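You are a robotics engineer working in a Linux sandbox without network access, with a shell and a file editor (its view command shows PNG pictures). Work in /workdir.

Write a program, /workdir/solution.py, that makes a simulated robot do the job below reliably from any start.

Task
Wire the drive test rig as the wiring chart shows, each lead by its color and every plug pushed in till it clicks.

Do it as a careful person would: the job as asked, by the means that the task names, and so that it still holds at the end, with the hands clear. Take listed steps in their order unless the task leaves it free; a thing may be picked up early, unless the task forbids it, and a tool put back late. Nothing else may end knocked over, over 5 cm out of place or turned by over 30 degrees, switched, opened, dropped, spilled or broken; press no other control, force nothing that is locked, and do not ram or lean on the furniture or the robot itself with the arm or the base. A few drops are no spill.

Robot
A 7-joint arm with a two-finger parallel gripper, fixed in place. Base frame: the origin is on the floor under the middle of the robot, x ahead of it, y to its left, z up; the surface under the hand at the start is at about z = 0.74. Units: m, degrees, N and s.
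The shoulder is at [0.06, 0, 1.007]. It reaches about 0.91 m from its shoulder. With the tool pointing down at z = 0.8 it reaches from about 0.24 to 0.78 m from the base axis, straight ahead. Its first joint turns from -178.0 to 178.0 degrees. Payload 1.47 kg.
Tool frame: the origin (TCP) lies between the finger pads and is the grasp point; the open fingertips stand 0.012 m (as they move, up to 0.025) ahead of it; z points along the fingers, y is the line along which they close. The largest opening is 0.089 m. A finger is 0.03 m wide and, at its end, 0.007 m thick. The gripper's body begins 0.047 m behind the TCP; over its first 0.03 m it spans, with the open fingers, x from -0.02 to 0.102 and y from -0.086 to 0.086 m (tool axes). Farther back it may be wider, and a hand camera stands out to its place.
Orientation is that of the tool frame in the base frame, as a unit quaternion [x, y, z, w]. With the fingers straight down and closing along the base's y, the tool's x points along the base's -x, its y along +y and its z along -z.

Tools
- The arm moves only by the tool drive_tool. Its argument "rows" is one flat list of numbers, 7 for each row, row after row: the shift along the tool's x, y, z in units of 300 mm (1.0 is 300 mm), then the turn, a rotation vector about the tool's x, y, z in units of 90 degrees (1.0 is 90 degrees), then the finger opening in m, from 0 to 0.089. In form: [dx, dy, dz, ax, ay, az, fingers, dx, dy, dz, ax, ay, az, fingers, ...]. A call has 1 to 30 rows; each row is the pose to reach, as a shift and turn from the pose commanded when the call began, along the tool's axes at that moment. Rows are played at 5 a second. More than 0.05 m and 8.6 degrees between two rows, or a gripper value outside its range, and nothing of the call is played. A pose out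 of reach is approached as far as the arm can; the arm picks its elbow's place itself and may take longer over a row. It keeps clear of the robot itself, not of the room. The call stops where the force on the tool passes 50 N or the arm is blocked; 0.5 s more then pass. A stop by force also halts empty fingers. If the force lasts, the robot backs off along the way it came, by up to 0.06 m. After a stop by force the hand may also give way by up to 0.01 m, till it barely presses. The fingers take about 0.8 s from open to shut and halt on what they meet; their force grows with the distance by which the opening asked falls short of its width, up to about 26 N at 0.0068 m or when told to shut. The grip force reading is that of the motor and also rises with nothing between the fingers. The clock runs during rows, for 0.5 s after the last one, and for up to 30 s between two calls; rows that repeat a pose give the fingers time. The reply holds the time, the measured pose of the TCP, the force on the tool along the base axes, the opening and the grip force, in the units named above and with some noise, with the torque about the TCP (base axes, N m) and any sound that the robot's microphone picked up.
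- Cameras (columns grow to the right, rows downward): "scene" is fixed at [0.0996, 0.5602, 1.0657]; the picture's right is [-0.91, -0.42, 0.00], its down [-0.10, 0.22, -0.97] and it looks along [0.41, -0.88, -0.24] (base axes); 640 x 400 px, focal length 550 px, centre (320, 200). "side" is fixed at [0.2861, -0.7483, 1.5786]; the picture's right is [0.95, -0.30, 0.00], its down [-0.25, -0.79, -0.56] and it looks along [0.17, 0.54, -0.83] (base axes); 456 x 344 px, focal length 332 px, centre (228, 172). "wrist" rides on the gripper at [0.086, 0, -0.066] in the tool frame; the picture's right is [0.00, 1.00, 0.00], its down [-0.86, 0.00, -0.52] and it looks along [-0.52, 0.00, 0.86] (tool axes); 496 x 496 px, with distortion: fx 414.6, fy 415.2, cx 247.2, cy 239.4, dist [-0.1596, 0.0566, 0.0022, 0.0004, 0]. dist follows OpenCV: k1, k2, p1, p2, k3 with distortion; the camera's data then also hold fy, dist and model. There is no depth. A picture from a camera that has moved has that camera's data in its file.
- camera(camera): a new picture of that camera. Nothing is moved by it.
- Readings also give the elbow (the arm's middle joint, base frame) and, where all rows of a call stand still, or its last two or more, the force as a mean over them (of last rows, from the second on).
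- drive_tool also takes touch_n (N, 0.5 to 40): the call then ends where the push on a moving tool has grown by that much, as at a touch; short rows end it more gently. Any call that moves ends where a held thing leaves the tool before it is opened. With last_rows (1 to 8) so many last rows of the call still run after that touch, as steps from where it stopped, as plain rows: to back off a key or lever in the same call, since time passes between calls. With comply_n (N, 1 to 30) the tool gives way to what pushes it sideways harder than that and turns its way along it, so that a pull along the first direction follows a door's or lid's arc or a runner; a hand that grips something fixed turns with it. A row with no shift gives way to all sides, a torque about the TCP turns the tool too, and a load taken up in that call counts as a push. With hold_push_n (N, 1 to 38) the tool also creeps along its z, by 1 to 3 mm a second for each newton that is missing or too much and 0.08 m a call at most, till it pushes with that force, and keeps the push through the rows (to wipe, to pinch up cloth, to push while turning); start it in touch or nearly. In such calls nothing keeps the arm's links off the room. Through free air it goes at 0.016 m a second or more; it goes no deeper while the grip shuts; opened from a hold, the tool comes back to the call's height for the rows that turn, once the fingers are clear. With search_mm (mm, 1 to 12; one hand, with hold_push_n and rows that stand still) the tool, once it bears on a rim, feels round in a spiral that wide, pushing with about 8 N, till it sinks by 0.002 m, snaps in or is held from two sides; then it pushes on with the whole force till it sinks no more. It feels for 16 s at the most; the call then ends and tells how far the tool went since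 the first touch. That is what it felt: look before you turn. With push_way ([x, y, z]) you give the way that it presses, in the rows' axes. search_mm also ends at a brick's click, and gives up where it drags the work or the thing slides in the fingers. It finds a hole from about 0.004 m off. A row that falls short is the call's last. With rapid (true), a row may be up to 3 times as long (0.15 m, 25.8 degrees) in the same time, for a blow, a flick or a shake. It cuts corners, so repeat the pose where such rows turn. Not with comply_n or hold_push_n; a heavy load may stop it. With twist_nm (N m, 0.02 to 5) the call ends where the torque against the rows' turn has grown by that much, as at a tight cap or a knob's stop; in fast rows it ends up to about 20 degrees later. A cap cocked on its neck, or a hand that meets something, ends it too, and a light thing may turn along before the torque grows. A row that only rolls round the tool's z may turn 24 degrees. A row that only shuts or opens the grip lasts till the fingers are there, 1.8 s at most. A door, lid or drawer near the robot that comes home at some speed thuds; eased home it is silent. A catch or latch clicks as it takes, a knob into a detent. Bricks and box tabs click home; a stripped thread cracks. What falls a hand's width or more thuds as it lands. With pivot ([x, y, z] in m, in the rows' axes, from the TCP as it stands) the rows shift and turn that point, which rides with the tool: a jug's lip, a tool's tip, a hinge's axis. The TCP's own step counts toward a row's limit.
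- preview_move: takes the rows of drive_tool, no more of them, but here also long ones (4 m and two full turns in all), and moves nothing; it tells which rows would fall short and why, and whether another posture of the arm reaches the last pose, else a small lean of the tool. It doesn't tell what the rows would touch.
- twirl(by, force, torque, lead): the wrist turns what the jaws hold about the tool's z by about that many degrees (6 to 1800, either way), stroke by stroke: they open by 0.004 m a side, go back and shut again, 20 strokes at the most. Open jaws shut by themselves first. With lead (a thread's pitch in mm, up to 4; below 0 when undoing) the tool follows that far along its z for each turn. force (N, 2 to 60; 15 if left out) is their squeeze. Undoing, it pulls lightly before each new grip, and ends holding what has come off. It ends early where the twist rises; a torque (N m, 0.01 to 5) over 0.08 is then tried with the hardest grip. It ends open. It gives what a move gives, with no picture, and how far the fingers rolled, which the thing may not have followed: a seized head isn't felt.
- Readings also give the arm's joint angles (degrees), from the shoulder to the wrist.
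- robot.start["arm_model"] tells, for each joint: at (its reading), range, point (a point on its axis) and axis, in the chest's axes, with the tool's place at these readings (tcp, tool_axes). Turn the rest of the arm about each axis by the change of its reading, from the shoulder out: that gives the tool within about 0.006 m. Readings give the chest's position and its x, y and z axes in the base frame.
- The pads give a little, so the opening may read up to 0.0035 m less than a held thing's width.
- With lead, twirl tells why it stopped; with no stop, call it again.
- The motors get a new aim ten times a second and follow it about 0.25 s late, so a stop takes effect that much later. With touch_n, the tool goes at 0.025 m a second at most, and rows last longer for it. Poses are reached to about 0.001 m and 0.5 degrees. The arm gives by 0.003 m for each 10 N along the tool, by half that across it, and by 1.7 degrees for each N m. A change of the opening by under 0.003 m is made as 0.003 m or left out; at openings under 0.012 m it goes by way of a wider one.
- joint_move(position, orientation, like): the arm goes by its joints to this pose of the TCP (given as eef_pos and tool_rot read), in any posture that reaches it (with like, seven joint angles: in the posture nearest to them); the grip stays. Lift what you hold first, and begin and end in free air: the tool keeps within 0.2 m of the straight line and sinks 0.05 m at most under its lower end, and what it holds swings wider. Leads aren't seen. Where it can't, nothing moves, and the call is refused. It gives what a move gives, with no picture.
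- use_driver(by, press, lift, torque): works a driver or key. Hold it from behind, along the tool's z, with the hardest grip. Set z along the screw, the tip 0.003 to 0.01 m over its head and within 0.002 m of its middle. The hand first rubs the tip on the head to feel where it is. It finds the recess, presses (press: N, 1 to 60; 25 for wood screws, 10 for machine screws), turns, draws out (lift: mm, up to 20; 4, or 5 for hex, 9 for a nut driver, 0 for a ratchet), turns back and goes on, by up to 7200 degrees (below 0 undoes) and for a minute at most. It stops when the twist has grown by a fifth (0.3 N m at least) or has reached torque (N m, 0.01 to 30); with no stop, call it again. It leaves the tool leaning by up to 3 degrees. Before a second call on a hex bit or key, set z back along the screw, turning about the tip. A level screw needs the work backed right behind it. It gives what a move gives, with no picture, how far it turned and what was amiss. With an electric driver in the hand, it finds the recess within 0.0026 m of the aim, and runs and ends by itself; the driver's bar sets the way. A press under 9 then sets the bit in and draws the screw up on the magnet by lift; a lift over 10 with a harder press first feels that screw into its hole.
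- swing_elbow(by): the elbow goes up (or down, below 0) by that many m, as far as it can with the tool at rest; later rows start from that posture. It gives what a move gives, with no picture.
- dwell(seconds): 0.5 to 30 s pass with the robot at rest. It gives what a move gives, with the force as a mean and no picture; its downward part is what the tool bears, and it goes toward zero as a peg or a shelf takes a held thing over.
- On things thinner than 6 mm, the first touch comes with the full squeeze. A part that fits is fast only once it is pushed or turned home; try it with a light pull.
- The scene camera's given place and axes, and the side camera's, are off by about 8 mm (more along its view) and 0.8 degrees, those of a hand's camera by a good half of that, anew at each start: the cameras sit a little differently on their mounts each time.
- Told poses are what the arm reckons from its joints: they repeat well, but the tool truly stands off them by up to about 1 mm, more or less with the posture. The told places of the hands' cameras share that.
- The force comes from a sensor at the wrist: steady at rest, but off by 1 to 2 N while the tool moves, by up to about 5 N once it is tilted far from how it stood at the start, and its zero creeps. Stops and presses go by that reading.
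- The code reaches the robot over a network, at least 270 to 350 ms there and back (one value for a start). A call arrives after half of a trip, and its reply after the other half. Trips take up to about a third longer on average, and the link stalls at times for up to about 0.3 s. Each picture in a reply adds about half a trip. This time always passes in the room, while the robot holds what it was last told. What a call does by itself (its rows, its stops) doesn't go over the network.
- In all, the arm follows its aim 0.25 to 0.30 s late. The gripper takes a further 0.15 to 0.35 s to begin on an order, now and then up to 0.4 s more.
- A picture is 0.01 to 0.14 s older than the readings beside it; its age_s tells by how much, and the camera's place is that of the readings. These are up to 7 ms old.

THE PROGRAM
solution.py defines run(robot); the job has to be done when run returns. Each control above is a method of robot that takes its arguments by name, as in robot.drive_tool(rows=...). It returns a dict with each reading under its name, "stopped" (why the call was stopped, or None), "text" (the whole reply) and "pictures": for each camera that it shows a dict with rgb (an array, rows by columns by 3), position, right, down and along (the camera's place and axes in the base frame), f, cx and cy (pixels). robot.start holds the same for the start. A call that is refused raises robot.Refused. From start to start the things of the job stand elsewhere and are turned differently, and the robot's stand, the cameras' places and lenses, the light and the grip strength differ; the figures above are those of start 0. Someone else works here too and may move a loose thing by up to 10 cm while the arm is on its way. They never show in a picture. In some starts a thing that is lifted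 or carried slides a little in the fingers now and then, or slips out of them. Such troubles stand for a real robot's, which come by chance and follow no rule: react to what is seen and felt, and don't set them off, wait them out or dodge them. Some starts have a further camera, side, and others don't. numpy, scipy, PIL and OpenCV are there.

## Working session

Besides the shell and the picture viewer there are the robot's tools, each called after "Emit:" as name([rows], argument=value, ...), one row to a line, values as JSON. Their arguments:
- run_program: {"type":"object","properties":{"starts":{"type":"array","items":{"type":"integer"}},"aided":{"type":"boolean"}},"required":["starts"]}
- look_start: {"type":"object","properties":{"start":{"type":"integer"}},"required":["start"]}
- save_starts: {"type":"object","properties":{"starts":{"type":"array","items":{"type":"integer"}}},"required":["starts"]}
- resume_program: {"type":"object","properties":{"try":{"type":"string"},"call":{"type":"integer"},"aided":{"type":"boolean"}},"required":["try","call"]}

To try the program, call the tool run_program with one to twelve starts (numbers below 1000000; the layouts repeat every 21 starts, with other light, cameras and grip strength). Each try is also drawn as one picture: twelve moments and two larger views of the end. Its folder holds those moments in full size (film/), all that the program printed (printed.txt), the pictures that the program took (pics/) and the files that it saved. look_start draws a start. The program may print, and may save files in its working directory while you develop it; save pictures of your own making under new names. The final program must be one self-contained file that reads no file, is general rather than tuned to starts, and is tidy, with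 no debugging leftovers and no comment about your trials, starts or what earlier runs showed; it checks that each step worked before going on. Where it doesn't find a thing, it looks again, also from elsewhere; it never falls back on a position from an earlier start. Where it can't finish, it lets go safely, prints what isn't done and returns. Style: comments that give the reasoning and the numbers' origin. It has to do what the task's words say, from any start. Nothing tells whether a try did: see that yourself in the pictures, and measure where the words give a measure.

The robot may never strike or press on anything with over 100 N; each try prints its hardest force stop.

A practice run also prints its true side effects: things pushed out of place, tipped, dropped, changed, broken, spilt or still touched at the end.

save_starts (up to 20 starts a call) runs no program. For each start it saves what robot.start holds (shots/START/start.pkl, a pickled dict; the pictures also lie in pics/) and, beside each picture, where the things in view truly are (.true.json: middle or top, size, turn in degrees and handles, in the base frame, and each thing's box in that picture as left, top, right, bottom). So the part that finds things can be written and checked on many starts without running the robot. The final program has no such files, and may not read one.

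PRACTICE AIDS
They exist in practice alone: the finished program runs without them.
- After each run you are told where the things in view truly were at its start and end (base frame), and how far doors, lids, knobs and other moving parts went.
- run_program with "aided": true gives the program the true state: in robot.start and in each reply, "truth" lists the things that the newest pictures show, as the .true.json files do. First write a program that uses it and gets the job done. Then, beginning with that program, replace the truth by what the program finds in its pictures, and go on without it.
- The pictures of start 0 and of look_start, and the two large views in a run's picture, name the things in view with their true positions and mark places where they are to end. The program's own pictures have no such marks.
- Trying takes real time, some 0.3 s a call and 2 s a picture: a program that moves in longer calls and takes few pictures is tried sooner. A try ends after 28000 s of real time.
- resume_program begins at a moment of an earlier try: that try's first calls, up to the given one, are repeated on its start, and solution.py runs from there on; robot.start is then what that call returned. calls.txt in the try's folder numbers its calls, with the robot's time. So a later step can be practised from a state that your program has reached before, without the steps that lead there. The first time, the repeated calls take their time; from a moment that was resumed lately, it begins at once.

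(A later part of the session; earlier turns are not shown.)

```bash
cd /workdir && sed -n 268,296p src/7_job.py && cat src/dev_tail.py src/exp.py src/stress.py && cat v/b5.py && cat show.sh && ls runs | tail -30
```

```text
                 + harm_to_mate(plug, socket, mate)
                 + 4 * np.linalg.norm((socket_mouth(socket) - plug.pose.at)[:2])
                 + self.times_tackled(plug) - 2 * EASY * (socket == self.tugged_for)
                 for plug, mate, socket in zip(plugs, plugs[::-1], sockets)]
        note("pair", np.array(costs))
        return plugs[np.argmin(costs)], sockets[np.argmin(costs)]

    def wire_next(self):
        """Work on the next loose plug; returns whether there was any."""
        order = [colour for colour in plan_order(self.plugs, self.sights)
                 if self.tries[colour] < TRIES]
        if not order:
            return False
        note("order", order)
        begun = [colour for colour in order if len(self.free_sockets(colour)) == 1]
        plug, socket = self.pair((begun + order)[0])
        self.tries[plug.colour] += 1
        self.streak[plug.colour] += 1
        if begun and self.streak[plug.colour] > PATIENCE:
            self.unplug(plug)
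            return True
        self.tackled.append(plug.pose.at)
        note("connect", socket, plug)
        try:
            self.connect(plug, socket)
        except NoRoom:
            self.tug(plug, socket)
        return True



# ---- development only
import pickle as _pickle, time as _time, traceback as _tb
np.set_printoptions(precision=4, suppress=True, linewidth=200)
_log, _lines, _loud, _taps = [], [], [], []
def _show(x):
    if isinstance(x, Pose): return '<%s y%.1f p%.1f r%.1f>' % ((x.at * 1000).round(1), x.yaw, np.degrees(np.arcsin(x.axes[2, 0])), np.degrees(np.arcsin(x.axes[2, 1])))
    if isinstance(x, Plug): return '%s%s%.2f' % (x.colour, _show(x.pose), x.match)
    if isinstance(x, (list, tuple)): return '[' + ', '.join(map(_show, x)) + ']'
    if isinstance(x, dict): return '{' + ', '.join(f'{k}: {_show(v)}' for k, v in x.items()) + '}'
    if isinstance(x, float): return '%.3f' % x
    if isinstance(x, np.ndarray): return str(x.round(4 if abs(x).max() < 0.1 or x.size == 6 else 2))
    return str(x)
def _plain(x):
    if isinstance(x, Pose): return ('Pose', x.at, x.axes)
    if isinstance(x, Plug): return ('Plug', x.colour, _plain(x.pose), x.match, x.socket, x.cable)
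    if isinstance(x, (list, tuple)): return [_plain(v) for v in x]
    if isinstance(x, dict): return {k: _plain(v) for k, v in x.items()}
    if isinstance(x, Exception): return str(x)
    return x if isinstance(x, (str, int, float, np.ndarray, np.generic, type(None))) else None
def note(*a):
    _log.append(('note', a[0], _plain(a[1:]))); _lines.append(' '.join(map(_show, a)))
    if a[0].isupper(): _loud.append('#%d ' % _taps[0].n + _lines[-1][:170])
class _Tap:
    def __init__(s, robot):
        s._r = robot; s.start = robot.start; s.Refused = robot.Refused; s.n = 0
    def __getattr__(s, name):
        f = getattr(s._r, name)
        def call(**kw):
            try: r = f(**kw)
            except s.Refused as e:
                _log.append((name, kw, str(e))); note('REFUSED', name, e); raise
            s.n += 1
            if s.n > 1500: raise RuntimeError('too many calls')
            if 'pop' in str(r.get('heard')): note('POP')
            q = dict(r); q['n'] = s.n
            if r.get('pictures'):
                q['pictures'] = {c: {**p, 'rgb': cv2.imencode('.png', p['rgb'])[1]} for c, p in r['pictures'].items()}
            _log.append((name, kw, q))
            if 'eef_pos' in r:
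                extra = {k: v for k, v in r.items() if k not in ('mean force','stopped','text','time_s','eef_pos','tool_rot','ft_force','ft_torque','finger_gap','grasp_force','joint angles','elbow',"joints allow a turn about the tool's z of",'chest position','chest axes','truth','pictures') and not k.startswith('stopped')}
                _lines.append('      #%d %s t=%s p=%s F=%s gap=%s q=%s %s %s' % (s.n, name[:5], r['time_s'], r['eef_pos'], r.get('mean force', r['ft_force']), r['finger_gap'], [round(x) for x in r['joint angles']], (r['stopped'] or '')[:90], extra or ''))
            else: _lines.append('      #%d %s %s' % (s.n, name, r['text'][:200] if name != 'camera' else ''))
            return r
        return call
_run = run
def run(robot):
    tap = _Tap(robot); _taps.append(tap); t = _time.time()
    try: _run(tap)
    except Exception: note('CRASH'); print(_tb.format_exc()); _lines.append(_tb.format_exc())
    finally:
        _pickle.dump((robot.start, _log), open('log.pkl', 'wb')); open('log.txt', 'w').write('\n'.join(_lines) + '\n')
        open('loud.txt', 'w').write('\n'.join(_loud) + '\n')
        print('wall %.0f cpu %.0f calls %d' % (_time.time() - t, _time.process_time(), tap.n))

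import base64 as _b64, pickle as _pk
def only(job, colours, streak):
    global plan_order
    plain = plan_order
    plan_order = lambda plugs, sights: [c for c in plain(plugs, sights) if c in colours]
    job.mend_next = lambda: False
    job.streak[colours[0]] = streak; job.tries[colours[0]] = streak + 1
    job.do()
    print(job.tries, *[l.replace('  ', ' ')[:70] for l in _loud if 'SLID' not in l], sep='\n')
def body(job): only(job, ['orange'], 5)

def run(robot):
    robot.start['arm_model'] = {'at': [93.52, -34.86, -61.74, 123.66, -31.14, 76.73, -135.35], 'range': [[-175.0, 175.0], [-116.0, 118.0], [-175.0, 175.0], [-3.0, 181.0], [-175.0, 175.0], [-95.0, 178.0], [-175.0, 175.0]], 'point': [[0.06, 0.0, 0.0], [0.06, 0.0, 0.0], [0.0703, -0.1671, 0.2404], [0.1152, -0.1439, 0.2546], [0.3913, 0.0725, 0.2405], [0.3913, 0.0725, 0.2405], [0.4454, 0.1259, 0.1435]], 'axis': [[0.0, 0.0, 1.0], [-0.9981, -0.0615, 0.0], [0.0351, -0.5704, 0.8206], [-0.517, 0.6923, 0.5034], [0.6924, 0.684, -0.2297], [-0.7028, 0.7114, 0.0001], [-0.0001, 0.0, -1.0]], 'slides': [False, False, False, False, False, False, False], 'tcp': [0.4454, 0.1259, -0.0063], 'tool_axes': [[-1.0, 0.0, 0.0001], [0.0, 1.0, 0.0], [-0.0001, 0.0, -1.0]]}
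    job = Job(robot); arm = job.arm
    arm.frame = Pose(np.array([0.56060191247084, 0.10312309089792128, 0.7398856104033922]), np.array([[0.9999978630949088, 0.002067318460224341, 0.0], [-0.0020673184602243403, 0.9999978630949087, 0.0], [0.0, 0.0, 0.9999999999999997]])); arm.mount_error = np.array([-0.0007245463231893379, -0.006153344555740429, 0.00031473038407036394, -0.03947100484377087, 0.11182137124263292, -0.18322707514406286])
    job.filled = set(['BATTERY OUT', 'POWER HUB IN', 'POWER HUB 2', 'CONTROLLER SENS', 'GYRO OUT'])
    job.close_ups = [{**p, 'rgb': cv2.imdecode(np.frombuffer(p['rgb'], np.uint8), 1)} for p in _pk.loads(_b64.b64decode('gASVE3gBAAAAAABdlCh9lCiMCHBvc2l0aW9ulF2UKEc/2801qFh5Pkc/sPkJa7mMfkc/7Ja7mMfigmWMBXJpZ2h0lF2UKEe/ctdzGPxQSEc/8AAAAAAAAEe/b/Lkjopx3mWMBGRvd26UXZQoRz/kGwiaAnUlRz94k3S8an76Rz/o5WBBiTdMZYwFYWxvbmeUXZQoRz/o5WBBiTdMRz9SBbwBo24vR7/kGwiaAnUlZYwBZpRHQHnpmZmZmZqMAmN4lEdAbuZmZmZmZowCY3mUR0Bt7MzMzMzNjAJmeZRHQHnzMzMzMzOMBGRpc3SUXZQoR7/EbcXWOIZZRz+s+qzZ6D5CRz9iBbwBo24vRz86NuLrHEMtRwAAAAAAAAAAZYwFbW9kZWyUjAZyYWRpYWyUjAVhZ2Vfc5RHP6BiTdLxqfyMA3JnYpRCN68AAP/Y/+AAEEpGSUYAAQEAAAEAAQAA/9sAQwACAgICAgECAgICAwICAwMGBAMDAwMHBQUEBggHCQgIBwgICQoNCwkKDAoICAsPCwwNDg4PDgkLEBEQDhENDg4O/9sAQwECAwMDAwMHBAQHDgkICQ4ODg4ODg4ODg4ODg4ODg4ODg4ODg4ODg4ODg4ODg4ODg4ODg4ODg4ODg4ODg4ODg4O/8AAEQgB8AHwAwEiAAIRAQMRAf/EAB8AAAEFAQEBAQEBAAAAAAAAAAABAgMEBQYHCAkKC//EALUQAAIBAwMCBAMFBQQEAAABfQECAwAEEQUSITFBBhNRYQcicRQygZGhCCNCscEVUtHwJDNicoIJChYXGBkaJSYnKCkqNDU2Nzg5OkNERUZHSElKU1RVVldYWVpjZGVmZ2hpanN0dXZ3eHl6g4SFhoeIiYqSk5SVlpeYmZqio6Slpqeoqaqys7S1tre4ubrCw8TFxsfIycrS09TV1tfY2drh4uPk5ebn6Onq8fLz9PX29/j5+v/EAB8BAAMBAQEBAQEBAQEAAAAAAAABAgMEBQYHCAkKC//EALURAAIBAgQEAwQHBQQEAAECdwABAgMRBAUhMQYSQVEHYXETIjKBCBRCkaGxwQkjM1LwFWJy0QoWJDThJfEXGBkaJicoKSo1Njc4OTpDREVGR0hJSlNUVVZXWFlaY2RlZmdoaWpzdHV2d3h5eoKDhIWGh4iJipKTlJWWl5iZmqKjpKWmp6ipqrKztLW2t7i5usLDxMXGx8jJytLT1NXW19jZ2uLj5OXm5+jp6vLz9PX29/j5+v/aAAwDAQACEQMRAD8A0JJsEgHK1VebdchhkmmSuMHkHJ6iqTSBJXcDJ6YxW5kWHEgXcT36mo3LeZnIxjtVM3pK4YcCq73XPBpAWGuCFYZHHSsi8uyAwJHA7dqbcXaRwkscE15n4v8AGGn+HvDl5q15Lst4cZUdXY8BR7mpeo0UvHvjjT/BnhSTUrrM07KRa2+cea3+Hqa+MNR+NXjHXPEEdvJb2TQzTBI4IoihGTjG7J/XNYvj3xpqvjDxO97eb4rfGLeH+GNewFeeW05t9TWVBlwrBSexIIz+tSWeqafO2vfEeS7b50MgA/3V4H8q6XxVdfMIlOABjHpWF4Hh8qJ7luTjJqHxBciW8kbOf6VothHnGoyGS/AByCQCPxr17RJCsUI6AdR+VeMyP5uuRKg/5aDg/WvQ9K1O3uwj2VykyjkhTyPqOoqGB9NeF5yZIwB1OB7V9J+GCfIQMfwr5J8HXiO0XzgtuOa+qvC0u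YIm3c45ouSerW6kIGPQcda0Y3PB6mse1mzF83I9CavRTI0w28DHNUBo72yM5yeCwqZX/dnFUy3y56n0qaHnn06k0AX4GOOCeatAEsD0/GqSMPNyBwParaSDcoGcUAS7AAT1OajKFmOenpUjMC2B+HPWkbjnOO1NCItpAAbio2yDkHP0qU8qScADpTCmU69DzihgRggrkjj0o2jA/QDpTm2rgn06ntQpUjjJoBlZskEbfrUWzCnptzVx1+X+lM2jFMRVZcqeB+VREASDjIFXNhZ/RaYUAz9OTQMi/gPGBSDgY6/hUhBz601jtU8YOfSlYQzJwB270xsEY5p/OOuAajdvnwD+NDGhm0KMgjPcVFjOWHIxUmQp/majY5GB09qQCEDp6elNyOMnI9aMkHgnB6mkIw2M8UCLC8KBjAz3p2MZ7k+9Rq2QB39TUhJBHIpFWQ3bxyefeoTngn+VWMfKfp6VXcHeMDAHrTERqTv6hfan5AGS2TTO/A/GlyDHgn8KBDshsent3pCQD6c8e1R7ssR0pDjGRjOe9AxxIJ644xj1pm/jBFRN98gGm569xmmgRODjqcjHWoZMHnnB6igOeAePaoy5KmqAQEA4xhfahj8gwc9uaRiBgjj61GzZ6kflSAcG+VlUnOODTxlSOcGq+WyxzwPSpVbk/NnjjNMkexIIJAx7UKSXwWPPpUbudwAIz7Ck5yQT9MUgJWPA56d6YD0YcgdsUhJ5GcdqYGwyjJ69qBolJXJboaGcFccf41A7d/vGojnGc5+tMZZ3rleeT3ppILZBxnv61VLbW6H8aUOT149qRLJd20gqSevWqcvzROxJz15rReIlRtAOOuDWVdlkgIwPbmgsymYAHnOOlVZbgKWIzwP1oklOcY4x0FU5mBkO0EeuaQGLqV64iwflFfMXxk1hN/h+wBEx+2m4lhboyqMDPtya+h9ccLzjgE18h/FGeOf4qWyo254bMeZz0JYnH5Y/OktwNabUPhv4qiEWo6U3he7ChVlthuiz755FchrHwbvJrBr/AMPXcGs2nVTbOC34r1rlyPn5+6e9aVhqmo6ZdrPp15NZyKeDE5FW0mO5i2Go6z4X+0afq2mSPH0DgbXT6g8GsbUNcsrkOUmMbf3ZAQa9yg+ISX9ubbxbotvrcLfKZwoSUe+e9ZuofD/wL4pgMvh3WP7OvW5+yXny/gGpWHofOKXkcerRTFt4Vw3B54rKhWSGZJYHeOUHKujYI/GvT/EHws8SaC5aayeSHqssY3KR9RXFjTporrypEKOOxrNpjsexfCvxFfXOrzWV65klgj81ZSv3lyAQT68192eDNUjlsIgWGSO1fD3g3Sho9j58ij7ZOg3ccgdhX0P4T1KSCSMByAOMEUkiT61tp8oCOmK1Ld13jJ/OvO9F1XzIUy2/IAOa7m2kVhuGd2OaoR0IkQkDdnHarkWCpIPXrWNE/fuOvFX45AE9fWmBoAgADHHqOtWEbD4Jz9aobgB6nPTNBk2uDnB6cUxGozAKSDnPT2pEckkAk+o9KoeY2znp2NSxSEpjOO+aQ7F8g7MjselIOVyaYjkse/FKWBB4xxTJIXZQRn601W4BIBpHAJwKj5UgHlc0x3LSZYHGBz1pQqnrwf51Cspz0zSmTJy3TFJgPx8oJ5NRkgdcEfyoMhABHX8qYWYqQR1ph1BuASDioicscnnFIz4Q561VaXD/ADDrSYEzsME9qgY5xkY5pplUjpURk4OeM9PakMVzgED86jXAOeuRUZJzgnPtRux0yQOoFIQ8sT9O9G8k8de3NMDcjtmjkOO/FMETBiT2/CnZGe+agyNo6YH61IBvIPIU96QybPoMgiom4/GjHJHX601upGRnvTFYiIOOOaCeCMjPekyMHkj8ajLDdnnk0ajHnggnvxjNIeFIzg96Zk9zxnJzS7gJO+D2oYDSpB+opmMKCPXtTyTjk9KjLZzk49KaEMdj5m0fjkU38celNdyeeo6ZFLn5cnpjincT3Bh8vB70zB2k5wO9ISTnI5zTSTyCOAeKBXAHCnB5PUGlDkdRxmkOOMsMfzpm7BwF4HtTESFshv6U0NxgY6dKZklODjnvUW4jcSeaB6E7OAOOOeKYXwOD+NN5I68VATx0+akO5I8gx1yc+tMMuU+9jimfw5IFNAHJJ4PagRL5oAO7065pryApx17iq5ycnOR2qItnqQe5oC51DsQgA5Pesm7j3Lkg5xW1IAigjrWbcHOD0BplHLTRgOwHHP41nysAOeTXQzKqK5yM4/GufnTzC+M4x1zSGcVrDeYGHrxzXxV42uoL34u67LasJIUkEO8EkFlAVsfiDX2jqmBcAD+Hk5NfCl9MLnxNq1yqhVlvZGUKMADcaSAqAkMMnt0p+Sx6Y9cUwsPUDsOKeGUkg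ZIx6VYDgefanEkMCpw36iomYeZkcfWnA5Yj09RQB1mkeOdf0NNsV39rtgOYLkeYhH0NcpJq8fiL4qSavqMNvbQW8LT3CwRBEwo44FV7pgtq57YrE0cSATXPyMs8xjj3sACybSCf9ldxY+6qO9FgPVNElnuJ5bm9BSa4l3CE9IlA+Vfrjr7k17BoqtuUqQDkdK8s0q1S3hggXLrGMbm6n3Jr1rw/GSVAFZoD2vw+CI0ywLHGOa9TsN3lKW4z0NeW+HotjxZ/OvXrJF8pFJPSgDVjQLFuzjnvVgOAoAbBPWoFxswCfoaUIcKA2D9KBl9D8i4P51KoO4lsVWQMqjOMd+anRhu4NAiw3J4HakBCqOoPvTR99aRm6jP500BajfKknPI608OOF61UR2yDxmnM+3rjNAiyxyRjoKic4bj8OaYGXaS3FRFxjGM+maYEoLFiM8e3elLEfgargkqMH8aDId3FAIsFskHOR6UbyEJU5I7Gq+84xnJP50bhswf50wGyMd3tjpVaRuCCN2BUj7QCM81VkYYz0IpAMMh2rjOTSllOOx7+9QF+menUCk8wEZxjHt1qQuSsSrHmnK27nmq3mjaTnA+lPRsrkEn1yKBlnIxg8UEELjdjvTFYYAA/A9ajkcl+DigRIrDbgYqcEYOewzmqIGXHXFW1yBz070g3JOdx9SKjbG47uacxGM9vaoGYN069+aBCNy3+19KbnOQRn+lIWx24FMJwSD39+tUUSBgox1570cBtx+bPT2qINgcmjJHP50ADHIPaoCfl6fiKewPQDFRkAMwP4UCQxs47DFLj5OO/tTGPQ9u2KbuBjz0x7UCY/cfL5HNITnGRimEg8AZ+tJltx46dKBD/AJcDnn1pj8Hk5FIGzjPTqMDrSMcKPQ0wsKDyOCKh3Yk659c1Jzs5PGOKrs2Hz2AoCxNnKkAkDNQuOeDzThzjmkcY/HpmgBCoKdeh5zSHGB3p3OMDJOORS7Oi85x1oGVGIDn070wLubH6VO8ZL84HNKiHOQOfamSdVJFhRkAg9MGsuaNslcYA9a6KWE+X1xx2rLeFdjHdk+lI0OfubcFNzYyD0Fc7OgWNwByPeuqkQsrIQawLyALGzEELjqTSGeS+K5/snhTWLwHmCylk4/2UJFfB8W42qbm+ZgTn1zX2p8U7xbL4K+JJVba7wCFMd97BSPyJr4ujGIlUnaQOMVURD1BYAYyR3peQvXGf0qMZ9TmpFwRk9PSrAcWUoCePenZLHI4/rUZZcgDj+tLxsyBn9aQGZrEoi04jOTjoO9aGi6dIsFtHlXRY45Jcc7dx3hPqTgn2VKwtS3XGqW1mnLzSrGo9MkCvTLC2FpbC0jIIMjMxUdSSTz/IewFD2uLqdZpNpuKFsseuMV694atm8xflGO1ef6NCfLUqMHHIr2TwzbA7CwOTWdhnp2j2bZQ7cAivQrNPlA+7261zemRBY4xjBxkZ5rroo2+zjjnOaWwyQEDIzxUyHJBzj0qMIducfpViOMcZ6+maBExbMC/LTUk+cEk5FBACDOc5wKhCsGOOBTGXt53KT+tDMW4461WDOSAf1FTqd3JA46UgsTxjAJHNK3M208gnn2pg+VO31zTj97IPJoEO428Cq7Ht0zTy+VHc+1RHJOev0poQhYgcEkU45NCjkkg575p2eQMYGOaQyNfvdOcVJyQMn6ighgox26ih2/d9OccVQiu5G7J/CqMj8cc89qsyH58BgapMDvIzxSAYRkg4p7DHB5oHOPY+lSjuccYpgV2HHGMZ4xUyIRj071KFBTcR8w6U7IAyDzjkEVIEWCOOpApp2gk9fwpWYN94Ekd8004DcnvTuBKoG0npn0qQYPQkj+tRg/uwOBQCAxOPyqQJmPHBwAOlV2zwRx7UrN7dajZv5UAKD/eHX1oPJznIpjMDy3Sk6qRj6UxASPwxR0Q7jn0wKYx+YcfKPSl9PTNBQOeB/KoGzgEcmpSRncD61ERk8cEjignZkecjn8qaO+OQPSnHOc+1NLLsPr60xsApDevHFNJwCSccdKVjn5sfjUJO7Izx2pEjwOMfligjBOSaSM4ds9vWnNgnI70yiEsS3XA6UhAyMg9KCcrxyR60xmIA6jPU0IkkUfLyfrSthuvOPWkQkkY/Wpwvyg5+YmmAxVIY9vSnqp6+/epF5XkfSnKB6Zz1phuVZBkjkGmAHcuF5qw6cgAfWmkcDB5+lAHcOCyYJ5xnPrWS8OAVzla2pVxDnbyB69apMCV3Y4PFBZiNEoycYOaw9Si327gLjI4rqpocsDnPpWXewbrU4XkCkM+NvjzM1p8NLa1wqi71BV9yFBY/0r5Tz+9wTkdK/Qj4mfC6b4geBo7O0u4rHV7Wc3FpLKCY2O0gxtjoGyOe2BXw94m8E+L/AAbOR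4l0C6sYQcC6RPMtyfaRePzxVREc0ow2QcexoIIYE96YpV0DKQfoadngAtn0qgAAYJPBpQwUMQOlMLZHPzDHFRzyKlq745Ax9KAINFj+3/EOIsA0dpE0zDOMdl/UivUtNhlfUA4X5S54x7VwfgCwlvbrU7oRFjLMsCOOwHLfzWvfrPTVCKNgUBuMClLZIXU19Ctclf3YPr617Z4dtdsi5QgY71wvh2wU3C5+Ye4r2LR7UKVG0dcio6DO1sIkPlfJ364rpUhxh8ADoazNPQhlJHfmttieMrgZpIeghjUqgHJ70vkjZkcMamB3Q52Z5p6DLLngdcGnYRF5RC/dqMwfNnue9Xz14ziogpDYI+WgCgY/3uM5FSKowOfrmpnQhsgilEZJ+bp61IxgOEyBigjvj5T2qXG3OBx61E4OMDGM00IgwMZA/CnLgHJ69qY3ytuPQdqb5uQMdc0agWCMseTnr9KgPB7885pSx3Y6jvQeUPORQrgG/wCXJbHtSFweQCSBTWBMRHX8ajLBFznP0oAVwBnIAA5xVA8kkjnPfpVp5VA45JqtuBB70dAGjh+e/XmpwQD93tVcYxgnFPDZHynnPXrQhbkm7rxnNMaUleOlMLEEg9PWojwCSe9MAdycY4yeOKaWO4YwMUxgCx5OPpTGGAc5/A0gLJlOwL0NOWTGM8Cqgc4459u9DSHbjnPr6Uhl7zNzYOPTpSHk4HP4VWRiVB496mwcZHAHAqWNCkrnBxRkY68Zpg6Y25x3pRjY3HNMGOYgcZxx2qLIzzkfjTHfJ/HoKYz5GDx7UCHk5+7+HvTQxKlWGOetIpyoBpD1x0x60E7kbthRjJ+lVWc7fTmpnXOcHnFVgMPgkEDuRTGSqWbueelScAdORUQBwMcn1pWOOKYgYjd15pd3y4xjPpTAxLcKCD0zTioAG7k+go2BDTnaM5pAcnJ55qMnIJHSlHQAggUwZajHzD1qc5zkcD0FV4XOSBz9atYGPU0xCgDHAp204HHHtRHlkx0I6045IB7d6BjH+9UePmBxmnsuTwOfeoypByTigDvmBdOnOPSqkyshGDjJ5Fa20DJI/AmoJot6Z/LFBRhSEnODj0xVKQNgjJPuT0ree0AAzj65rNuImVc8UDMSRSI+D3HNY2o2v2mykikUSwt/rI3XcrD0IPFdUltk5LA0ye2AhcEgg+1KwXPj34g/C7wjc2NzqMeltpV+rH/SLE+WCT0yv3T+Wa+T9S0qSx8RGxs7gX/X/WKI2B7DqQf0r9DfiZaSW3w5nu0QvCjZlZV+7nofpXwLbCXVfid+7yqifJIHbNfRZfhKeJpTc+hyVZuD0OeuYbmyuBDf282nykZCzxlcj1B6EfSsjVJlTSmIYcjr619yzeCp9S8M6dNcaVFfWwh+TzUDZ6g8H61iad8DPBtxrNve3ujTxMku9rQXDeQxzkAqSePYGvCbipM6VsZfwU8ArB8FLC/v4St1qR85UYYIQnIP/Aht/AV67N4KgjAaJCDmvTNKsA0aqIVCqcKirgKAMAAdhXUCxUJtaML9RWbbkxpWPI9J8PPbyKGTC55OK9LsLFVQAJyBWotrGoAO0f8AAanhCqQAwApAaFvGF27UGMce1XhuZSNufpVSKQblJPFXI2BkGDxTAkXKpkdPSnAg4xnpyRT3OxOT16gCq4k4z/TrQBaRhgHHPpSnBIB49MVUVwQM5AB607zF3EliB25oAs8MckDilCA+5J9KqeagOASx7HNNWciTqR680gJ5VAcgHBqs3P4dc96su67Q3b61TknTf9R2pgV3PzFev0qEgkAgbfepyVbknHsaDtC53AH60gIgcyDgg+vpUygkEde/Wo1C54Ix9anQALkuMUANZMLxz/SqsikcDmtD5SCARn3NQOmEG0gn60AZ5Gc8YNMPXpzU0jKHzkD2Bqs8ig5J4JqQGMD<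 truncated 398065 characters >4yO+arWGoadq+iWmqaRqNrq+lXkQmtbyxuEngnQ8h0dCVZT2IOKtDaM5poQY5xn9Kw9U8M+Gtb1rR9T1nw7pmr6lpMxm0u7vrCOaWxkPBeJ2BMbcdVIo1bxR4W0DVNMstf8AE+j6BealL5WnW+p6nDbS3r5A2xK7AyHLKMKCeR60az4n8L+G9QsLTxF4o0fw9d38nl2EGp6pDbSXb5A2xLIwLnJAwoPJFGhSK3iXwd4P8Z2NtaeM/CGieMLW2lMtvFrelQ3qwORgsglVtp9xWV4k+GHwx8Y+IRq/jD4a+E/FurrCsK3uteHLW8nWNclUDyISFGTgZxzXbyNHFazzTSJBDCheaWVgqRqBlmZjwAB3Ncf4e+Inw58WeIZNI8K/ETwv4n1ZULtYaR4htbu4CjqfLjctgfSj3Q1K2gfCr4V+EvE8Os+FPhf4R8L61EpWO/0jw3a2k6AjDASRoGAI6jNZVz8DvghdX895dfBbwFdXc8jSzzzeELF5JXY5ZmYx5JJOST1rpde+IPw88Ma2NL8TfEDwx4Z1TyxILLV9ftrScoejbJHDYODg4xUenfEX4d6xZ6jcaN8RPC2sW2nWxudRmsvEVrMlpCOsspWQhEH95sCp93YEpbmh4W8HeD/BNrdQeCvCWieD4Lhw9xHomlQ2SzMBgFxEqhiASOawpvhL8JLi9lupvhT4Nlu5XLvM/hi0Lux5JJ8vJJPeq5+MXwcj6/GDwMVxkBfFtkT+ktXNc+Kvwu8M3sFr4i+I/hnQrqe1S5givtagieWFxlJFBbJVhyCODR7rH7yZ1WkaJo2g6GNM0DSbHRNMVmYWen2aQQgt947EAXnvxzXNWvw1+HFh4tbXrP4f+G7TXiMf2hDolus//fYTNVPDvxZ+Ffi7xbFoXhP4i+HvEmtSRvIljpuqRzysqDLMFUnIA5NbmueM/CfhvxJ4e0fxB4hsdI1fXrhrfRrS6mCSXsi4JSMdyMj86pWsLVHUhmcFmJP414t8U/gP4J+LvinQtZ8U3Ws2l9pNnLaWraTqH2cNHK6uwb5TnlFr2naVGPTivmb41fE/4heFfjP4c8JeAn8PWi3ehTaneXWuWM9yRtmWJVRY5E9c81cMM8ZJUVHm5uh5mYYvCYHBzxGLaVOK1b1M+3/Y3+C6A+fJ4suTnnf4ruF/9AK1fP7H3wI8vB0fxE5HU/8ACbamP/QZxXlo+Kfx+lz5njrwbZf9cfA80uP++r0VWk+JP7QTZ2fFnwxGmf4fhsTj89Qr1FwliemHj+B+ZPjvgmO1Vf8AgL/yPY4v2R/gVCBjw7rcwPUS+M9UcH87ir0f7KfwCjPz/D9LvA6XWr3k2f8AvqU14aPiF8fDtEvxe0ce8Hw+iT/0K5amjxr8Zbm4Rbn4yXcYZsf6F4YsIv8A0JHrePCeLX/LmK+4yfiFwZB+7O/pB/5H2x4X8LeHfBXgKw8L+E9Ig0Lw/ZBxa2NsCI4t7l2xkk8szE+5roV/1fOfavIPgN4j17xX+y9o2t+JNVbWtZbUdStJr2WGOJpRbahPbKWWNVUHEQ6AV7CMcd1rxJQdOTg+mh+u0asK9GNWG0kmvRnwT8b4wP2mdbkZRukjgLYHJxEq/wAlFedW4BkUqCCOlem/Gw5/ab8QIRzHHbr9MwI3/s1eeW+A3fJr1qf8NHi1f4jPya/a38GHwr+2HqWpQQ+VYeJLddUiKx7VMp+Sbp33qSe/zZ718xcc5/HNfqV+214T/tb9m/QfF0MG+48P6nsmkVOVguAFOT6b1T8T71+XDKuzdzj0xXiV4ctRn0GFnz0UQMADkA5Jprrhu4xzmpGxuHXNRNnBGO/51zHYQnnqTUTH5jtNTsB2GD6VEyjOSBQBE2SR39a4rxTZFXgv0Xk/u5cfof6V2zHkc1Tv7UXukT2rNguvBxwD2P51DV0UnZnkTA7gVOGU5HPStyGQTWyy5ySOfY1jMjLIySKVdCVbPqKt2Uy7/s7fKDymfWsFobs1wvPA603ZlSvXt9KfyvvQfuYHOetUIkHYgZHYiqt9OsOnMRw7cKKtHl8A4HYCuevpDLq3+xGMDHP1NJ7Ba5WjH7tccHqa7fw5aGKye6dcPKdq8/wj/E1yVrAbq/igTLGRsDHYdz+VemwxxxwrHECERQqgdgKumiZvoSKOx49OalUYPtn1pikbuetSqAM9CpFdBgP74A696sLjIGQOKiA5A9e+KlUZJycGmBKowePzxUgHBPQHpTRweOB7mpP4OOfr2oEey/s/6JoGsftZ+E5/GfhbV/F/gDSLldS8UWWj6dJeSLZRsAzSJGM+XuZA31xX6z/BdPgXrf8AwW++Gmv/AAB8Mah4X8Kab4L1OTWUvNMu7YG4MciAAT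5/hkHCnHFRf8Ekvhtc2Hw3+JvxevLUwLqt1HoelTsBmSOHEs5X+ILvaIehI9Vr9hZJpWUAuXwfXpSs5CcrH4x/FHWv2Oh4Q+KWoeHP2s/ifF40n0/U5rXQ/wC176OznvWjkK2+2SxA8tpCE27wMHr3qTTdai8Wf8Eov2Mf2cdKdjqnxO1ZBqnktzBplndyPclgDkBmUDOCMI+a/W288HeDtTLHUfB+g6iT977Vo8Eu767kOagtPBHgnTtb0jUdP8F+H7DUNJikh0q7ttFt4prCOTcZFgdUDRK299wUgHc2eppqErkuatsfKjzRfCb/AILh2MKolj4V+MXhBIYmLkg6tpY2qqqOEzb7B0wTXyL4R+JmsfCn/gkX+0/qXh/TbPULqb4z6ppc76jbGe1tYLx4oJJplBHyKqkc8ZIr9aNZ8JeF/EXiHw9q+u+HrDV9V0K6Nzo15dW6vNYSnGXibqpOBnHXFY+k/DP4daH4T8SeH9L8F6TbaD4hupLrXNNa0ElvqEsn33ljfKtu78VTgyeZH48fHj4Yaz8Jv+CRlt4c8N/tS2/xG+H41Gxx4Tg0+xaMedN5uIpFd5o41kO4Juxya+otNttF8Lf8HAvhdPHssVqt18H7XT/h/NqR2wi/QxJLFAzfL5hRZ8AcktgckV7fP+wz+yRcX8k8nwT01JHk8wiDVtQiQNnIIRLgKvPYAAV7H8S/hB8NfjB4Mt9C+I3hGy8S2Vs26yacss1o2MbopVIdT06GkospzWx8r+O3nP8Awcg/BGCYMuPhJfct3PnXbH/0EV6n+2B8QvDnw4/4J+eNb7xT4SXxzpeshNDGjSsEimkusqjO5B2BCNwYDIYKRg81D8NP2PPgh8I/j1p3xH8FaZrVr4osrWa2ge91yW6iEcsbIylXycYY454Ne2fEP4deDPit8ItW8C+PdFTX/DGoKPPtmdkZXU5WRHUgq6nkEfyq1GXK0S2ro/KH42+BP2uPhL/wRP8AEnw8+IVx8P8AW/hzptpZQXN3FLeS6zbQm/gaKFJCwifY+1clT8uevFenapbW3jf/AILH/sg+GfHVrFqPhG0+EMeq6Fpt4oktp777K7mUoeN4KKOevlrXsGqfsBfC3W/BFz4b1T4sfGG+8OzBA+mXPjaOa2IRgyAo1schSARn0Few/E79mvwF8TvAXgDT7y+1jw14m8DwwR+E/F2iXYg1XT/KRUH7wDDAhASpGM5Ixk1moSLconzz+3xpdh4d0X4J/F3QbGDT/ilo/wAQLCx0e/tohHcXcMrHfbMy4Lx4H3TwMn1rR/bqiLeKP2TbmSPYq/F+wDA9AWKH+leh6J+yja3X7RHhb4j/ABc+LPi342al4YfzfDuneIDFDYWM2ABN5MQCs/ygkkckAnPSvN/H37E/jX4i69p994g/az8c3kWma1/a+i213pcM6abcKxKNFmUfczgfSqal2JTXcX/gorrWrRfs3fD7wNBqcug+HfGfju00vxHqMchjCWm4Exuw6KxOTz/BXofx8/Zr+CZ/4J//ABF0LTfh5ovhyPwz4TvL/QtRsLJIbvT57S3aaKVZgN5OYxuJJJBOetXF/ZiuvFv7OHjT4Y/HT4v698bNM1y4guNP1C90+Owu9EkiDbZIGR3BbLA5I7Y7155qn7KPxu8W/C6D4YfED9rXV/EPwoVI4byztfCkNrqmp26sCbea680nBAA3Hd9KLPsCaXU+X9T+J0194T/4Js/FPx5eEyabb6ve6pf3T8yJbQx5kJ91i61yegP4m+HXhzxX4v8AFdzNc6R+0l8Lte1WeS5nUCHVrV57iBCCAc/ZJEQerOcdK+5fj7+xZ4Z+NHw8+E/hTQvGUvwz8OeA7Sa0sbK20YXv2mGVURkZjNHtyqHJwSdxNdv+0V+zHoPx6/ZX8MfDa315vBE3hy8t5tC1mLTxcyWqRQmFogm9TtdCM/N1UdaXLItSRv8A7LXzf8E2fgXhRx4Mshx7R4/pXvBGc+o/WuF+FHgT/hWX7M3gb4fHVv7cPh3SItPF+LbyPtPljG/Zubbn0ya9CUASKWHGc1utEc7ep+OH7bmnaz8Vv24PGLeFtVubd/gP8PbbX2iijLf6fLcpMfLI/iELxE/9cz6VV/bCm/4X98QIvE3hi7lnk+GvwZsfHFtFa580XV9PDMoOOmINkh9jX3H8MP2c9a0Dx5+1H4h+IOu6bqt58XL6VYRpXmv/AGZYvFLGIi0iqSwEi8AY+QVyH7L37JuvfBz4Q/Frw78SPFGm+MtS8ZadFo0V9YmVmttNjtHtkgZpEU8IyjAGPkFc9pG6lE8s/aH8eXfx1039jL4ejVZNG8DfF6S21HxWumXZQ3KLFHI9nvB6by649R04rT/a9/Zp+DPw+/YB8V/Ej4X+C7H4aeOvAc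dvqGg6zocr206Mt1Gmx33ZfO8nnJyBzWxoX7Fniv8A4YF+Gfw5174hWOh/E/4b+IptU8C+K9DhkmhskaXzkilSRUZhuLZ4x0+lbHjb4EftV/HPwHF8O/jR8U/AGi/DW4nik18eCdOujqGrpHIHETecipGpKgnBOCBwadnbULpM9K8OfCX4O/tEfAz4afFn4r/C7SPFnjXV/CNg97fajE/mFvKBbCqwAUsWYcdGr5t+A/wz+H+g/wDBZL9qj4a6P4Q0/T/AU3gi0gl0OOM/ZnikeISIVJzhtxzz3r9J9H0jTfD3g/R/D2jwfZtJ0qxhsrGEtuMcMSCNFJ74VRzXzx4G+B/iPwp/wU1+MHxwvNZ0u58OeL9At9OstPtzL9rgkjeNi0mUCbSEPRieRVcuxCe586/tofs8/ArwV/wS++KniTwj8JfDHh3xBYw2Rs9QsdNWOeAm9gVtrdRlSw+hNegePv8AhB/Dvwf+Dmtap+yPfftFazqXhG0imv8ASPCkOpSWKQ28IRJXeNtobedo/wBk17n+0h8K9Z+N37FXjX4X6Dq1jompa2kCw3moBzDH5c6SndsBbnZjpXG+Ofh7+1Kth4G0r4M/Gbwt4B0DSPC9tp+p2+qeHVv5Lq9i3K88bPExVCnlgAn+E8ClJWvYad7XPjH4S6npurf8F8/AF7pXwAvf2dbUfDm8T/hH7/RItNe7OZwbkRxxoCDkJuwTlPauy/bU+Jnh/wAPf8FB/wBm9547rUbX4e6kNf8AGU9lAZV0eyuZY4UklI+7nrg9setexfDr9nb462X7eOhfHf4x/GHQPiNrOkeG7jRrK3sNAFgBHIWZQfLRVIDuxJwTg13vwv8A2bbfSPCvxom+L2p2fxJ8W/FK8nPie9S2ZIUs3UrFaQByXRIwflGeCqkYIpJSsU3G9z6egurS9sIL+wuor2wuYVntbmBw8c0bjcrqw4IIIII9a+Ovjvhf2zfCQPJl8AXzDn+5f2w/9q17F8Avhf4j+Dn7OOm/DnX/ABsPHVppE7x6LfPZGCWCzJzHA5LtvKcgNxxivPvjv4V8X6j+0T4E8R+HfB2qeKtPt/C+p6dePpZgDQyS3VlLGG82VBgiGTkHtX0GUVYUMwpzqOyT1Z8DxhhK+N4cxOHw8XKco6JbvVHjXTg8e1JhhznrW8PBnxRaEvH8HPE8gPTOp6Kh/Jr8U+PwV8UXYq/wa8UQZ/ibV9BI/TUTX7F/bOVr/l8j+JVwVxS9sJP7jnun1z6U+Li5jPX5hiuqT4d/FOY4T4ZXtuDz/pmv6cmP+/c8laNv8Jvi7NMGHhLw/ZgY/wCP3xcy4/79WclZSz3Kl/y9R10uA+K5tP6rJetl+p6l+zKBD+y5NbE7hD4x8QBeONravcyD9HFfQIAYA4ryr4NeCde8A/BFdB8SSafJq0mrXt9MNLupJ4E8+dpAokkijZiA3J2DmvWFUqi44BNfiWIlGdeUo7Ns/vPLqVSjgKNOorSjGKfqkfDXxxjUftI6q6hV8y2t2b5eSRGF59eFFeYwDBG7gdea9Q+OTFv2ktUXnEdtbgHp/wAswf615dCcqCeua9Cl/DRxVf4jKPi/w7b+Mfg74n8J3MayxatpctsEcZG8qSh/Bgpz2Ir8E7i2ns7yeyukaO5t5WhlRlIKspKkEHnORX9CMLFShHY1+Ov7VXgtfBv7aHiPyIPJsNeRdYtQowp80kSY9vMV64cVC8VI9DBTtJxPm485GMnNN6dTipAcHJ45qN+XJzn0968k9shY8cDJxUR+5npx0NTNjaT19hUQIPGM+hpgRdU6VGevTGelSkHIB4HfNRsQSCOhqQPPvEtl5OsC4VcRzjLYHG4df8a5j7hSRTllbIzXqWs2v27Qp4AMTKN8f1FeXEZHv71hJWZvF3R0aMstusinhhnFSgHAwRWPpsx3tA54HKf4VtYyeBgj2pDKt5c/ZtPZwP3rcL9a59MiME5JPXirWoy+bdrGudkYx+Pf/CoY1dlVE5YnA/GluM6vw5aDdLeseR8kXH5/0rrBnGf6VUsrYWulw2wAUImGA9T1/Wry/ka6oqysc7d2AGWwOQO9S4DNgA4FNGQ23AAPeplyBx81USSA/MDzkdqfjac9aYCQPYmpcfMOc1Qh6jC9cZ9aeQwiYgbmPQDufShQc8joPWtvRtHn1u/uIYJYIEtrOW8nkuJhGoSJdxAJ6sxAUAdSwoA/qI/Z0j8D/Az9j79nb4Q6vq0Gi+LvE+hfadNs5LWRTf3bRC7uU3qDGHUSAfMwLYGM9K+iNT8WeGtI8feH/C2qa5Z2PiLXfO/sfTZZMT3vlLvk8te+1Rk18N/tGaZD40/4JQeB/HngnxA0vi74bWmjeJLS+8P3Uc1/axxwolyEcbvLPlM7kkEfueQcVz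/wj0zXfEH7Xnxo+L2iePPEHxd8LfD/AMF/2b8PbzxJLFc3M2oXVkt5OE8mKNWGPLT7u4+YozwazTaJcb6n3ZrvxI+G/hXVjp/ij4i+FvDOocn7Jq3iK1tZeOvySSA/pXSW2p6bfeHoNXstRtLzSp4BcQX0FyklvJERuEiyAlSpHO4HGK/Kr4ZfCH4YeNP+CDHi34ma54T0vxZ8S9T8Oa1qmueINViW71CK/iebIMrZdCojUhcjGfevv74BDTrn/gnx8FEeON9Nf4e6UlxHKuUZRYxiQEdx97Naxk7kOKR63b3Fve6fDd2VxDeWsilop4JA8bj1DAkEcHmri20xGfKbI64Br8kvh54s+JOnfsNftGaZ8NPhLrvjT9m7VYNbbwFrlzrllY3OlW0sMyXKiCabzHgWQl49oB+9xk10Nr4B+FWsfsDfs0+I/iZ4f+K+v6u3gSCGLUPh79sm8lMmX/SBCeGJkOCQSfwo5mHJ3P1JeORMAxke2KjKMFJKEfUV+WP7NHhXQvHX7QH7UXwz8PeMvijo/wAOI9L0Qaa+t6pPa65p8jjzZTG06Ex5kjYAlOVOK6zx34F8S/BH9t79ljQ/B/xq+Jmv6T4s8XTWmvWPibxIl7DJBFGjgKFhTGfnznPanzabByra5+kQViOAc/SmDg/K3PpX5+/tH+C/iv8ABr9krx58UPCX7T3xCuL3R0SeDTdV+xXFuQ8ypsz5IIAD8fQV0nivxr8Wvih+1x4f+Anw5+IQ+G9jpXgOz8Q+OPFVrpsV1qUr3CgRQQiT5U3ZDFwMjd+FPmJUbq59uHnJ6D6UvAYN1/HpXxh4F8Z/FD4a/t6WH7N/xO8fn4kad4v8NXGq+BfF0mlR2+o20sCuZre5VPkkwqO6uepUA9cDivCf7X9r4a+HXxx8B/GDx54bs/jN4Dkv49I1NDGtjr6mGSWzdFQ7fMDAJJH8pHy9ycHOh8jZ+gZGck9+vFMHGc8+mK+SfC3xy8a3/wDwRWT9oTUbfTJ/Ha+DLvWDALZls3milkVAUDA7cIucNW58RfjZ4s8If8Ek0+PWk6VpF94yfwno+qxWF3HL9gee9ktlZCqyBwo89sfPkcZJp86SFyu59M5PmHsKOS/NfEN1+1Z4k/4dm6x8WrTwxpVl8UPDuv2mheKvDl9HN9nsbuS7igkwqyB9pSVXQlzkHvzXUeNfjZ8UfEH7Wdz8C/gF4e8M3vizRtBh1bxf4i8Wz3EenaUJ1VoYI0hBeSRgynuADjHBNPnQcrPrRlP0B6+1KBmXnJA75r5X+Hfx18dwfHrxn8G/jd4KsrL4laJ4fPiDSJfBryXNn4ksVBDfZklxIJt6ldhxye3fkZvi5+11B8CNV+L918EPB+meE7G3lv5vBV3rtyniUWMRLPIT5YgEgjDNsLAnbwMkArnQcrPtfkYxyaOrDsR6Vxnw48e6B8UvgL4U+Ifhh5G0PXrBLu2EylZI88NGwI6qwK59q7Y4wRmq3JIz93nFMIHQgjmnngnuT0xR0GDyaoBhB68nml424PUU7qvzDPFeS/FW0+Pl5aaAvwJvvA9hch5v7ZbxnBdSKy4TyvJEAJznfnd7VL2uCVz1gDpkfkaUZJGM+9fnD8bfij+2x8AfAvhXxZ421P4Saroer+K7PQmh0LTL83KtcB23/vgq4CxMOvUivQvjb8e/ipJ+3F4T/Zn/AGfbTw+vj270cat4h17xGsklrpURUuqeWoOTsAfPzZ3qAM5qFONjTkZ9udARjinZOzHU57V+felfGb9pD4Nft0fDL4XftDXPhHxt4U+IMjWui+IPC9q9s9rdA7QjoyqTklQcgjDDB4Nd34m8E/t6XvxQ8QS+EvjZ8M9E8KS6nM2i2l14cea5gtTIfKSRjbEM4TAJyeR1NHP1sHJrZn2T1HcD0p4HbNfmj8Lf2pfi1of7BH7TnxL+KV3YfETxP8NvEr6Rp0VhpkdpbTOrJCGIiVGMe995J52g9K3/AArZ/tyeOP2Zbb4tr+0h4P8ADlnqWhvrVvommeB7O9jt4/LaVYRMyEsQABkknPUmk6gKGup+h4BBOfxx2rlfEnjzwL4Lms18Z+N9A8IvdhjarrWsQWZmC/eK+awzjIzivnL9iT4rePPjR+whb+NviRrMeveKf+EivbKW7isIbVTHFs2Dy4lVRjcecZrzH9s23im+PHwp8yJHH9h6gyhlz0mgB/8AQq87Mcb9RwM8Ta/Ktj1crwH9o5hTwjly8ztc+uf+F4fBHYX/AOFz+BWUddviyzJ/ISZrMuP2hfgTADv+LnhiX1+z6iJv/QM1+WX2W0wT9mizjrsFSCGEDCxpn2Wvyx8dVOlH8T9jj4d0ftV39x+mU37T3wBt1O74lWs2P+ffSr6fj/gEBrOP7WH7PXmbf+E+uj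juvhHVyPz+y4r84GVfL47+ooP3enbjArn/ANecU3pSX3s6V4eYJLWtL7kfr94K8a+FfiJ8O7bxZ4M1Y6zoFxNLDDdG0mtyzxOY3BSZFcYZSOVHSurXJIPbtnvXzF+yBlv2H9LbGA2v6owH1unJ/Umvp85Iwv1GBX7Phqrr4eFR/aSZ+DYuisPip0k7qLa+4+H/AI8Js/aKum3Fi9jA30+XGP0ryuIlVGPWvT/juzf8NIX6lWwtnbhSe42Zz+ZNeXQAnnr+FfR0v4aPkqv8VmtGTjNfEf7dPg+XUPhB4Q8c2tu0v9jX7WV48aMTHDOMozY4Ch1xk92A719uQKCevGa5f4l+Dx48/Z18Z+EEQSTalpciWyt0MyjfF2OPnVe1TVjzwaCjPkqpn4IHGCO571F/DznHepdsiOySxmOVCVdSMEMDgg/jUJGOnJNfPH1idxh+9xx+FQ4IOSO3Oal689KjYjGQv1FICLcSRkZppxjHQ1IMFsYxjrUXQsO+eKQELYD5yc9q831yy+x6+5AxDN+8T056j869KIGATgd6wNfshc6GzhSZoTvUqOcdx/X8KiSui4uzPOgxhlSZDgoc9OvtXURuskKOD8rDOa5mRWIIxx6YrS0ub909uxyV5GfSsTYymJMxGcsR1966XTNMka7t5ChCK4JJ6cVgRyJDqEbuoKjqMcGvUbXX9NutJWzSJVnfAQj1qo2uS9iUDLZPUipB8y7e/uKYM4x04qUZ4I5FdRzDhyu0jj1qRc5C+vem/wAYA6VKnXJ59aAHKTjJ556ZqVQAwOCefypi+uDyKlBOe+KoCQZ3Djg81+wn/BMT9nPwL8QvAPxO+I3xL8IWHi6x+1w6Noltqlv5sKbQZLiQKwxuyYlDA8fMK/HgbtvyjcxGFA71/WJ+yL8LbP4Q/wDBOn4Z+FILXyNRuNLTVdXZmy0t3dKJXY/QFUxgcIO+aUn0Jex2/hP4FfB3wJoPivTPB/w90nw7p3iWy+x69a2SOsd7BtdPLZd2ANsjjjH3q1fhv8MfAXwh8At4U+G/h2Hwv4fN2939kgleQeawALZdmboo4zxXoJ+6eMVETtXp7cU0kZNnyT41/Ys+CXjHxJruoWX/AAlHw8fXPN/tu18GeIpLC01EyDEjSW5V4ssCQdqqD3r6G8DeD9J+Hvwe8NeBtCe5udC0LTo7CyOoSLLK8UYwodgqhjjjoK63Bz83I7jFRtwwIH4GrUUDk2fDd5+xdqWmeE9e8J/C79ozx18Nfh/qYnU+FVji1GytUnz5scXmsGVDubjPfqetelp8E/in4e+C/wAMfBXw2/aDm8CWHhPQE0q6kfwVBf8A9qmPASZlknHlEKMbQT9a+mDyhJ4zRkA4zg+maORD5mz5y+DnwT8XfDn49fFD4heNvilH8Tde8ZW1hFNMnhxNK8gWiuq/Ikrqcq/t0rU+Jvwo1Xx3+1B8B/HlhqtjZWPgPWbu+v7W6V/Mulmg8pREVBGQTn5sV7uVIPJowdvAGM4q+VWsK+tzxX9oz4aa18Yv2JfiD8NfDl7Yabruu2kMVnc6nI6W0bJcRSMXKI7fdRgMKeSPrXmHir4N/FDw9+0n4I+NXwluvD+o+K7TwbB4Z8Y+GtYuZLaz1qGIZSWO4VCyyI3Cl1xtVcjtX1uOlG35wPWhxTdwTdj5C8KfCP4o+Nv26Ivjp8Z7TQvCjaF4buNE8HeHvD+ovfNZ/aVKT3M05VA7FXcAADGfxrxTwD8MP2g/gr+yv4v+Clh+z34X+KtnevqS2/jO08YWenT34ug4Wa4huImcyrvAyX6KADX6VED5hn/61Jgjce30qORMamz85bnwX+0N4d/4JOaB+zno/wABn8S6pd+AX03UtYj8aabbxaddyTy7ojG75lAXY25Wwd+OoNXfFnhf48+Nf+CRepfAu7+BV/4b8UaX4S0LTbK5k8U6bdQ6nLZXFp5uwRy5T5YHcbu3HWv0M3YByBz+NNyN2OM4pqAcx+bf7WXwE+Kl9q0uv/BPQP7dsPHVtpmn/ETQo5VQpNYXMNzb6jGCwUyBYnhY88MTyTx3Gr6P48+AH/BR/wAd/GLT/h1r/wATPhZ4/wDDVlDrMfhSCO51TRr+0RUB8hnUyxuF6gjG/vtr7sGdxINGSOVbGO+aORdw5j4f8Eab8Sfit/wUX1H9oOb4d6n8PPCfh7wHLoHg7TfFwW0vtYuZiZWkniQuYY9zbc5JwM4zkChrv7U/xCb4JeIfBeo/s0fEO2+O1zpV1ZQ6XY6Mt1orXDh41mS88zDQYIf7uSOPevu0/M+Wbdx60Fn2YDnaOxNHJ5hzeR4b+zb8N9a+En7DPw4+HviV4ZPEWlaZ/wATNbeTfHHNI7SNGG6Hbu28cZBxkc17gCuBkH0o6nPagkhSOfxFaL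RWJuO2gHk9qYSABgfSlOSdwpcfMQRg4piGfwnj6V88/tLaP8HfEXwL0jQvjV8SLv4YeHJdbjuLPUbHXRpk09xHFIBEJSrZXbIxK45wPSvokDDYzxWNr/hbwv4rsILLxX4X0fxTZQS+bBBrOmQ3kcT4xuVZVYBsEjI7VLu0NaM/C79onwT+y74X8GfDW9+DXxx1b4keKpPH+nR3Gm6h4wGpxx2xEheXy9i4IYIN2f4iO9fYOgxLH/wdFeLyWB834b2zgfSyiX+lfc6fB/4PxTJNF8IfBEc6OGSRPCVkGQjkMCIuCOua6keGvDS+Om8Up4c0lfFLW4t21gabCL0xAYEZn279uBjbnFYqDNXNWsj4F/bGZY/+Chv7C7OevxGgTGeu64hFfo9GP+JkpPA385+tc7qPhzw5rer6XqGs+HNL1e/0ycT6bdX+nRXEtlICCJIXdSY2BAOVIOQK3AcSBhy2c1dtWZt7H5bfsg3uoSfsifto3OkaHB4n1b/hN9WmttKuoBNHeMYWKo0ZyHBI+7jnpXyT8INM/Yz1f9miC5+NnxY8c+BPiy7Xg1jwzZpeWen2splk8tILe3tGjWMqU+XcOd3Ar97dO0fSNESdNF0ew0ZbiXzbgWFnHB5zn+NggG5vc81L/Z2nm6kuf7MszcM2XmNom9j6k4yTUcjaNFOx8F/8Ez08r/gmHDEFdVHi3UCgkUqxX90ASCAecelN/bQXb8bvgvNu+STSNajPvtksSP51+gYHAVVCIDwAAAPwFeY/Ef4MfDT4t3+gXPxB8PS65JownXTvK1W6s/LE2zzAfIkQtny06ntXm5lg5Y3ATw0XZyVj1sqx8cvzKnipK6i72Pyl3AkrkAU0lQeOCK/RR/2Of2aJNxPw2lfHr4r1bn/yaqeH9kL9my2IaL4V20h7CfW9Qlz/AN93Br8oXA2I61V9x+zPxDwvSg/vR+cTTwxrmSVU+rAVVbUbFSd97Ao6DMwH9a/Ua1/Zo/Z+swDD8IfDj4/5+LVp/wD0YzV0UfwP+CUdqsa/BnwKyjpv8I2Tn82jJrojwLPrW/D/AIJzz8RKf2aD+/8A4B5d+xw8Un7BGgPDMsgOu6uCVORxfzD+QFfUZ4ArJ0Pw9oHhjw1Do3hnQNN8NaPCzNFYaTYx2lvGWOWIjjUKCSSTgcmtXG3kc5r9ew9L2NCNPflSR+H4mt9YxE6trczb+8+Ifj2oT9oiVxyz6bAT/wCPD+gryeEgAHkEelepfHsOP2jbkHGP7PtwuD22k/zzXlNuOD3r6Kl/DR8pW/is14GPcE+vFbFvlZFYEjGDWPBgIO/qa2IBhV9atmJ+I/7TXgb/AIQD9tPxlpcCbdM1CZdV08gkjyrgbyOTn5X3r/wGvBWxnrx3xX6aft8eBnuPCngf4j2ce82c0mk6lyc7H/eQMB04YSAn3WvzKOSxAH4ivArR5ajR9Rh589JMj57Hr+lRMGwy549al4AweTTCAX965zqIgACcnNRkHfkcD3qZuOg61Gc7cjOfpSAhYYyOelROFaIBh1GCKmZe7D8ajc5Q/TpikM4W70W4igkfymx1B7Yrn0LwaiGwAR17V9oXt14Gi+FWnRzeU18tjGJeQTu2818i69LZy+IXNiMQgnoPesWbn//ZlHVlLg=='))]
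    job.find_rig = lambda: None
    body(job)

_plain_run = run
def run(robot):
    global plan_order
    order = list(np.random.default_rng(int(abs(robot.start["pictures"]["wrist"]["rgb"].astype(int).sum()))).permutation(list(CHART)))
    print(*[c[:3] for c in order])
    def plan_order(plugs, sights):
        return [str(c) for c in order if any(p.colour == c and not p.socket for p in plugs)]
    _plain_run(robot)
def only(job, colours, streak):
    global plan_order
    plain = plan_order
    plan_order = lambda plugs, sights: [c for c in plain(plugs, sights) if c in colours]
    job.mend_next = lambda: False
    job.streak[colours[0]] = streak; job.tries[colours[0]] = streak + 1
    job.do()
    print(job.tries, *[l.replace('  ', ' ')[:70] for l in _loud if 'SLID' not in l], sep='\n')
show () 
{ 
    awk -v a="$2" -v b="$3" '/^ +#[0-9]+ /{n=substr($1,2)+0} n>=a && n<=b' runs/$1/log.txt | grep -v 'previ\|^costs\|^stock\|camer' | sed 's/q=\[[^]]*\]//; s/  */ /g' | cut -c1-${4:-170}
}
024_start51
024_start52
024_start55
024_start56
024_start57
024_start60
024_start62
024_start63
024_start82
024_start84
025_start63
026_start63
027_start63
028_start63
029_start84
030_start105
030_start108
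030_start110
030_start111
030_start113
030_start116
030_start117
030_start121
030_start122
030_start124
031_start124
032_start124
033_start110
034_start63
035_start63
```

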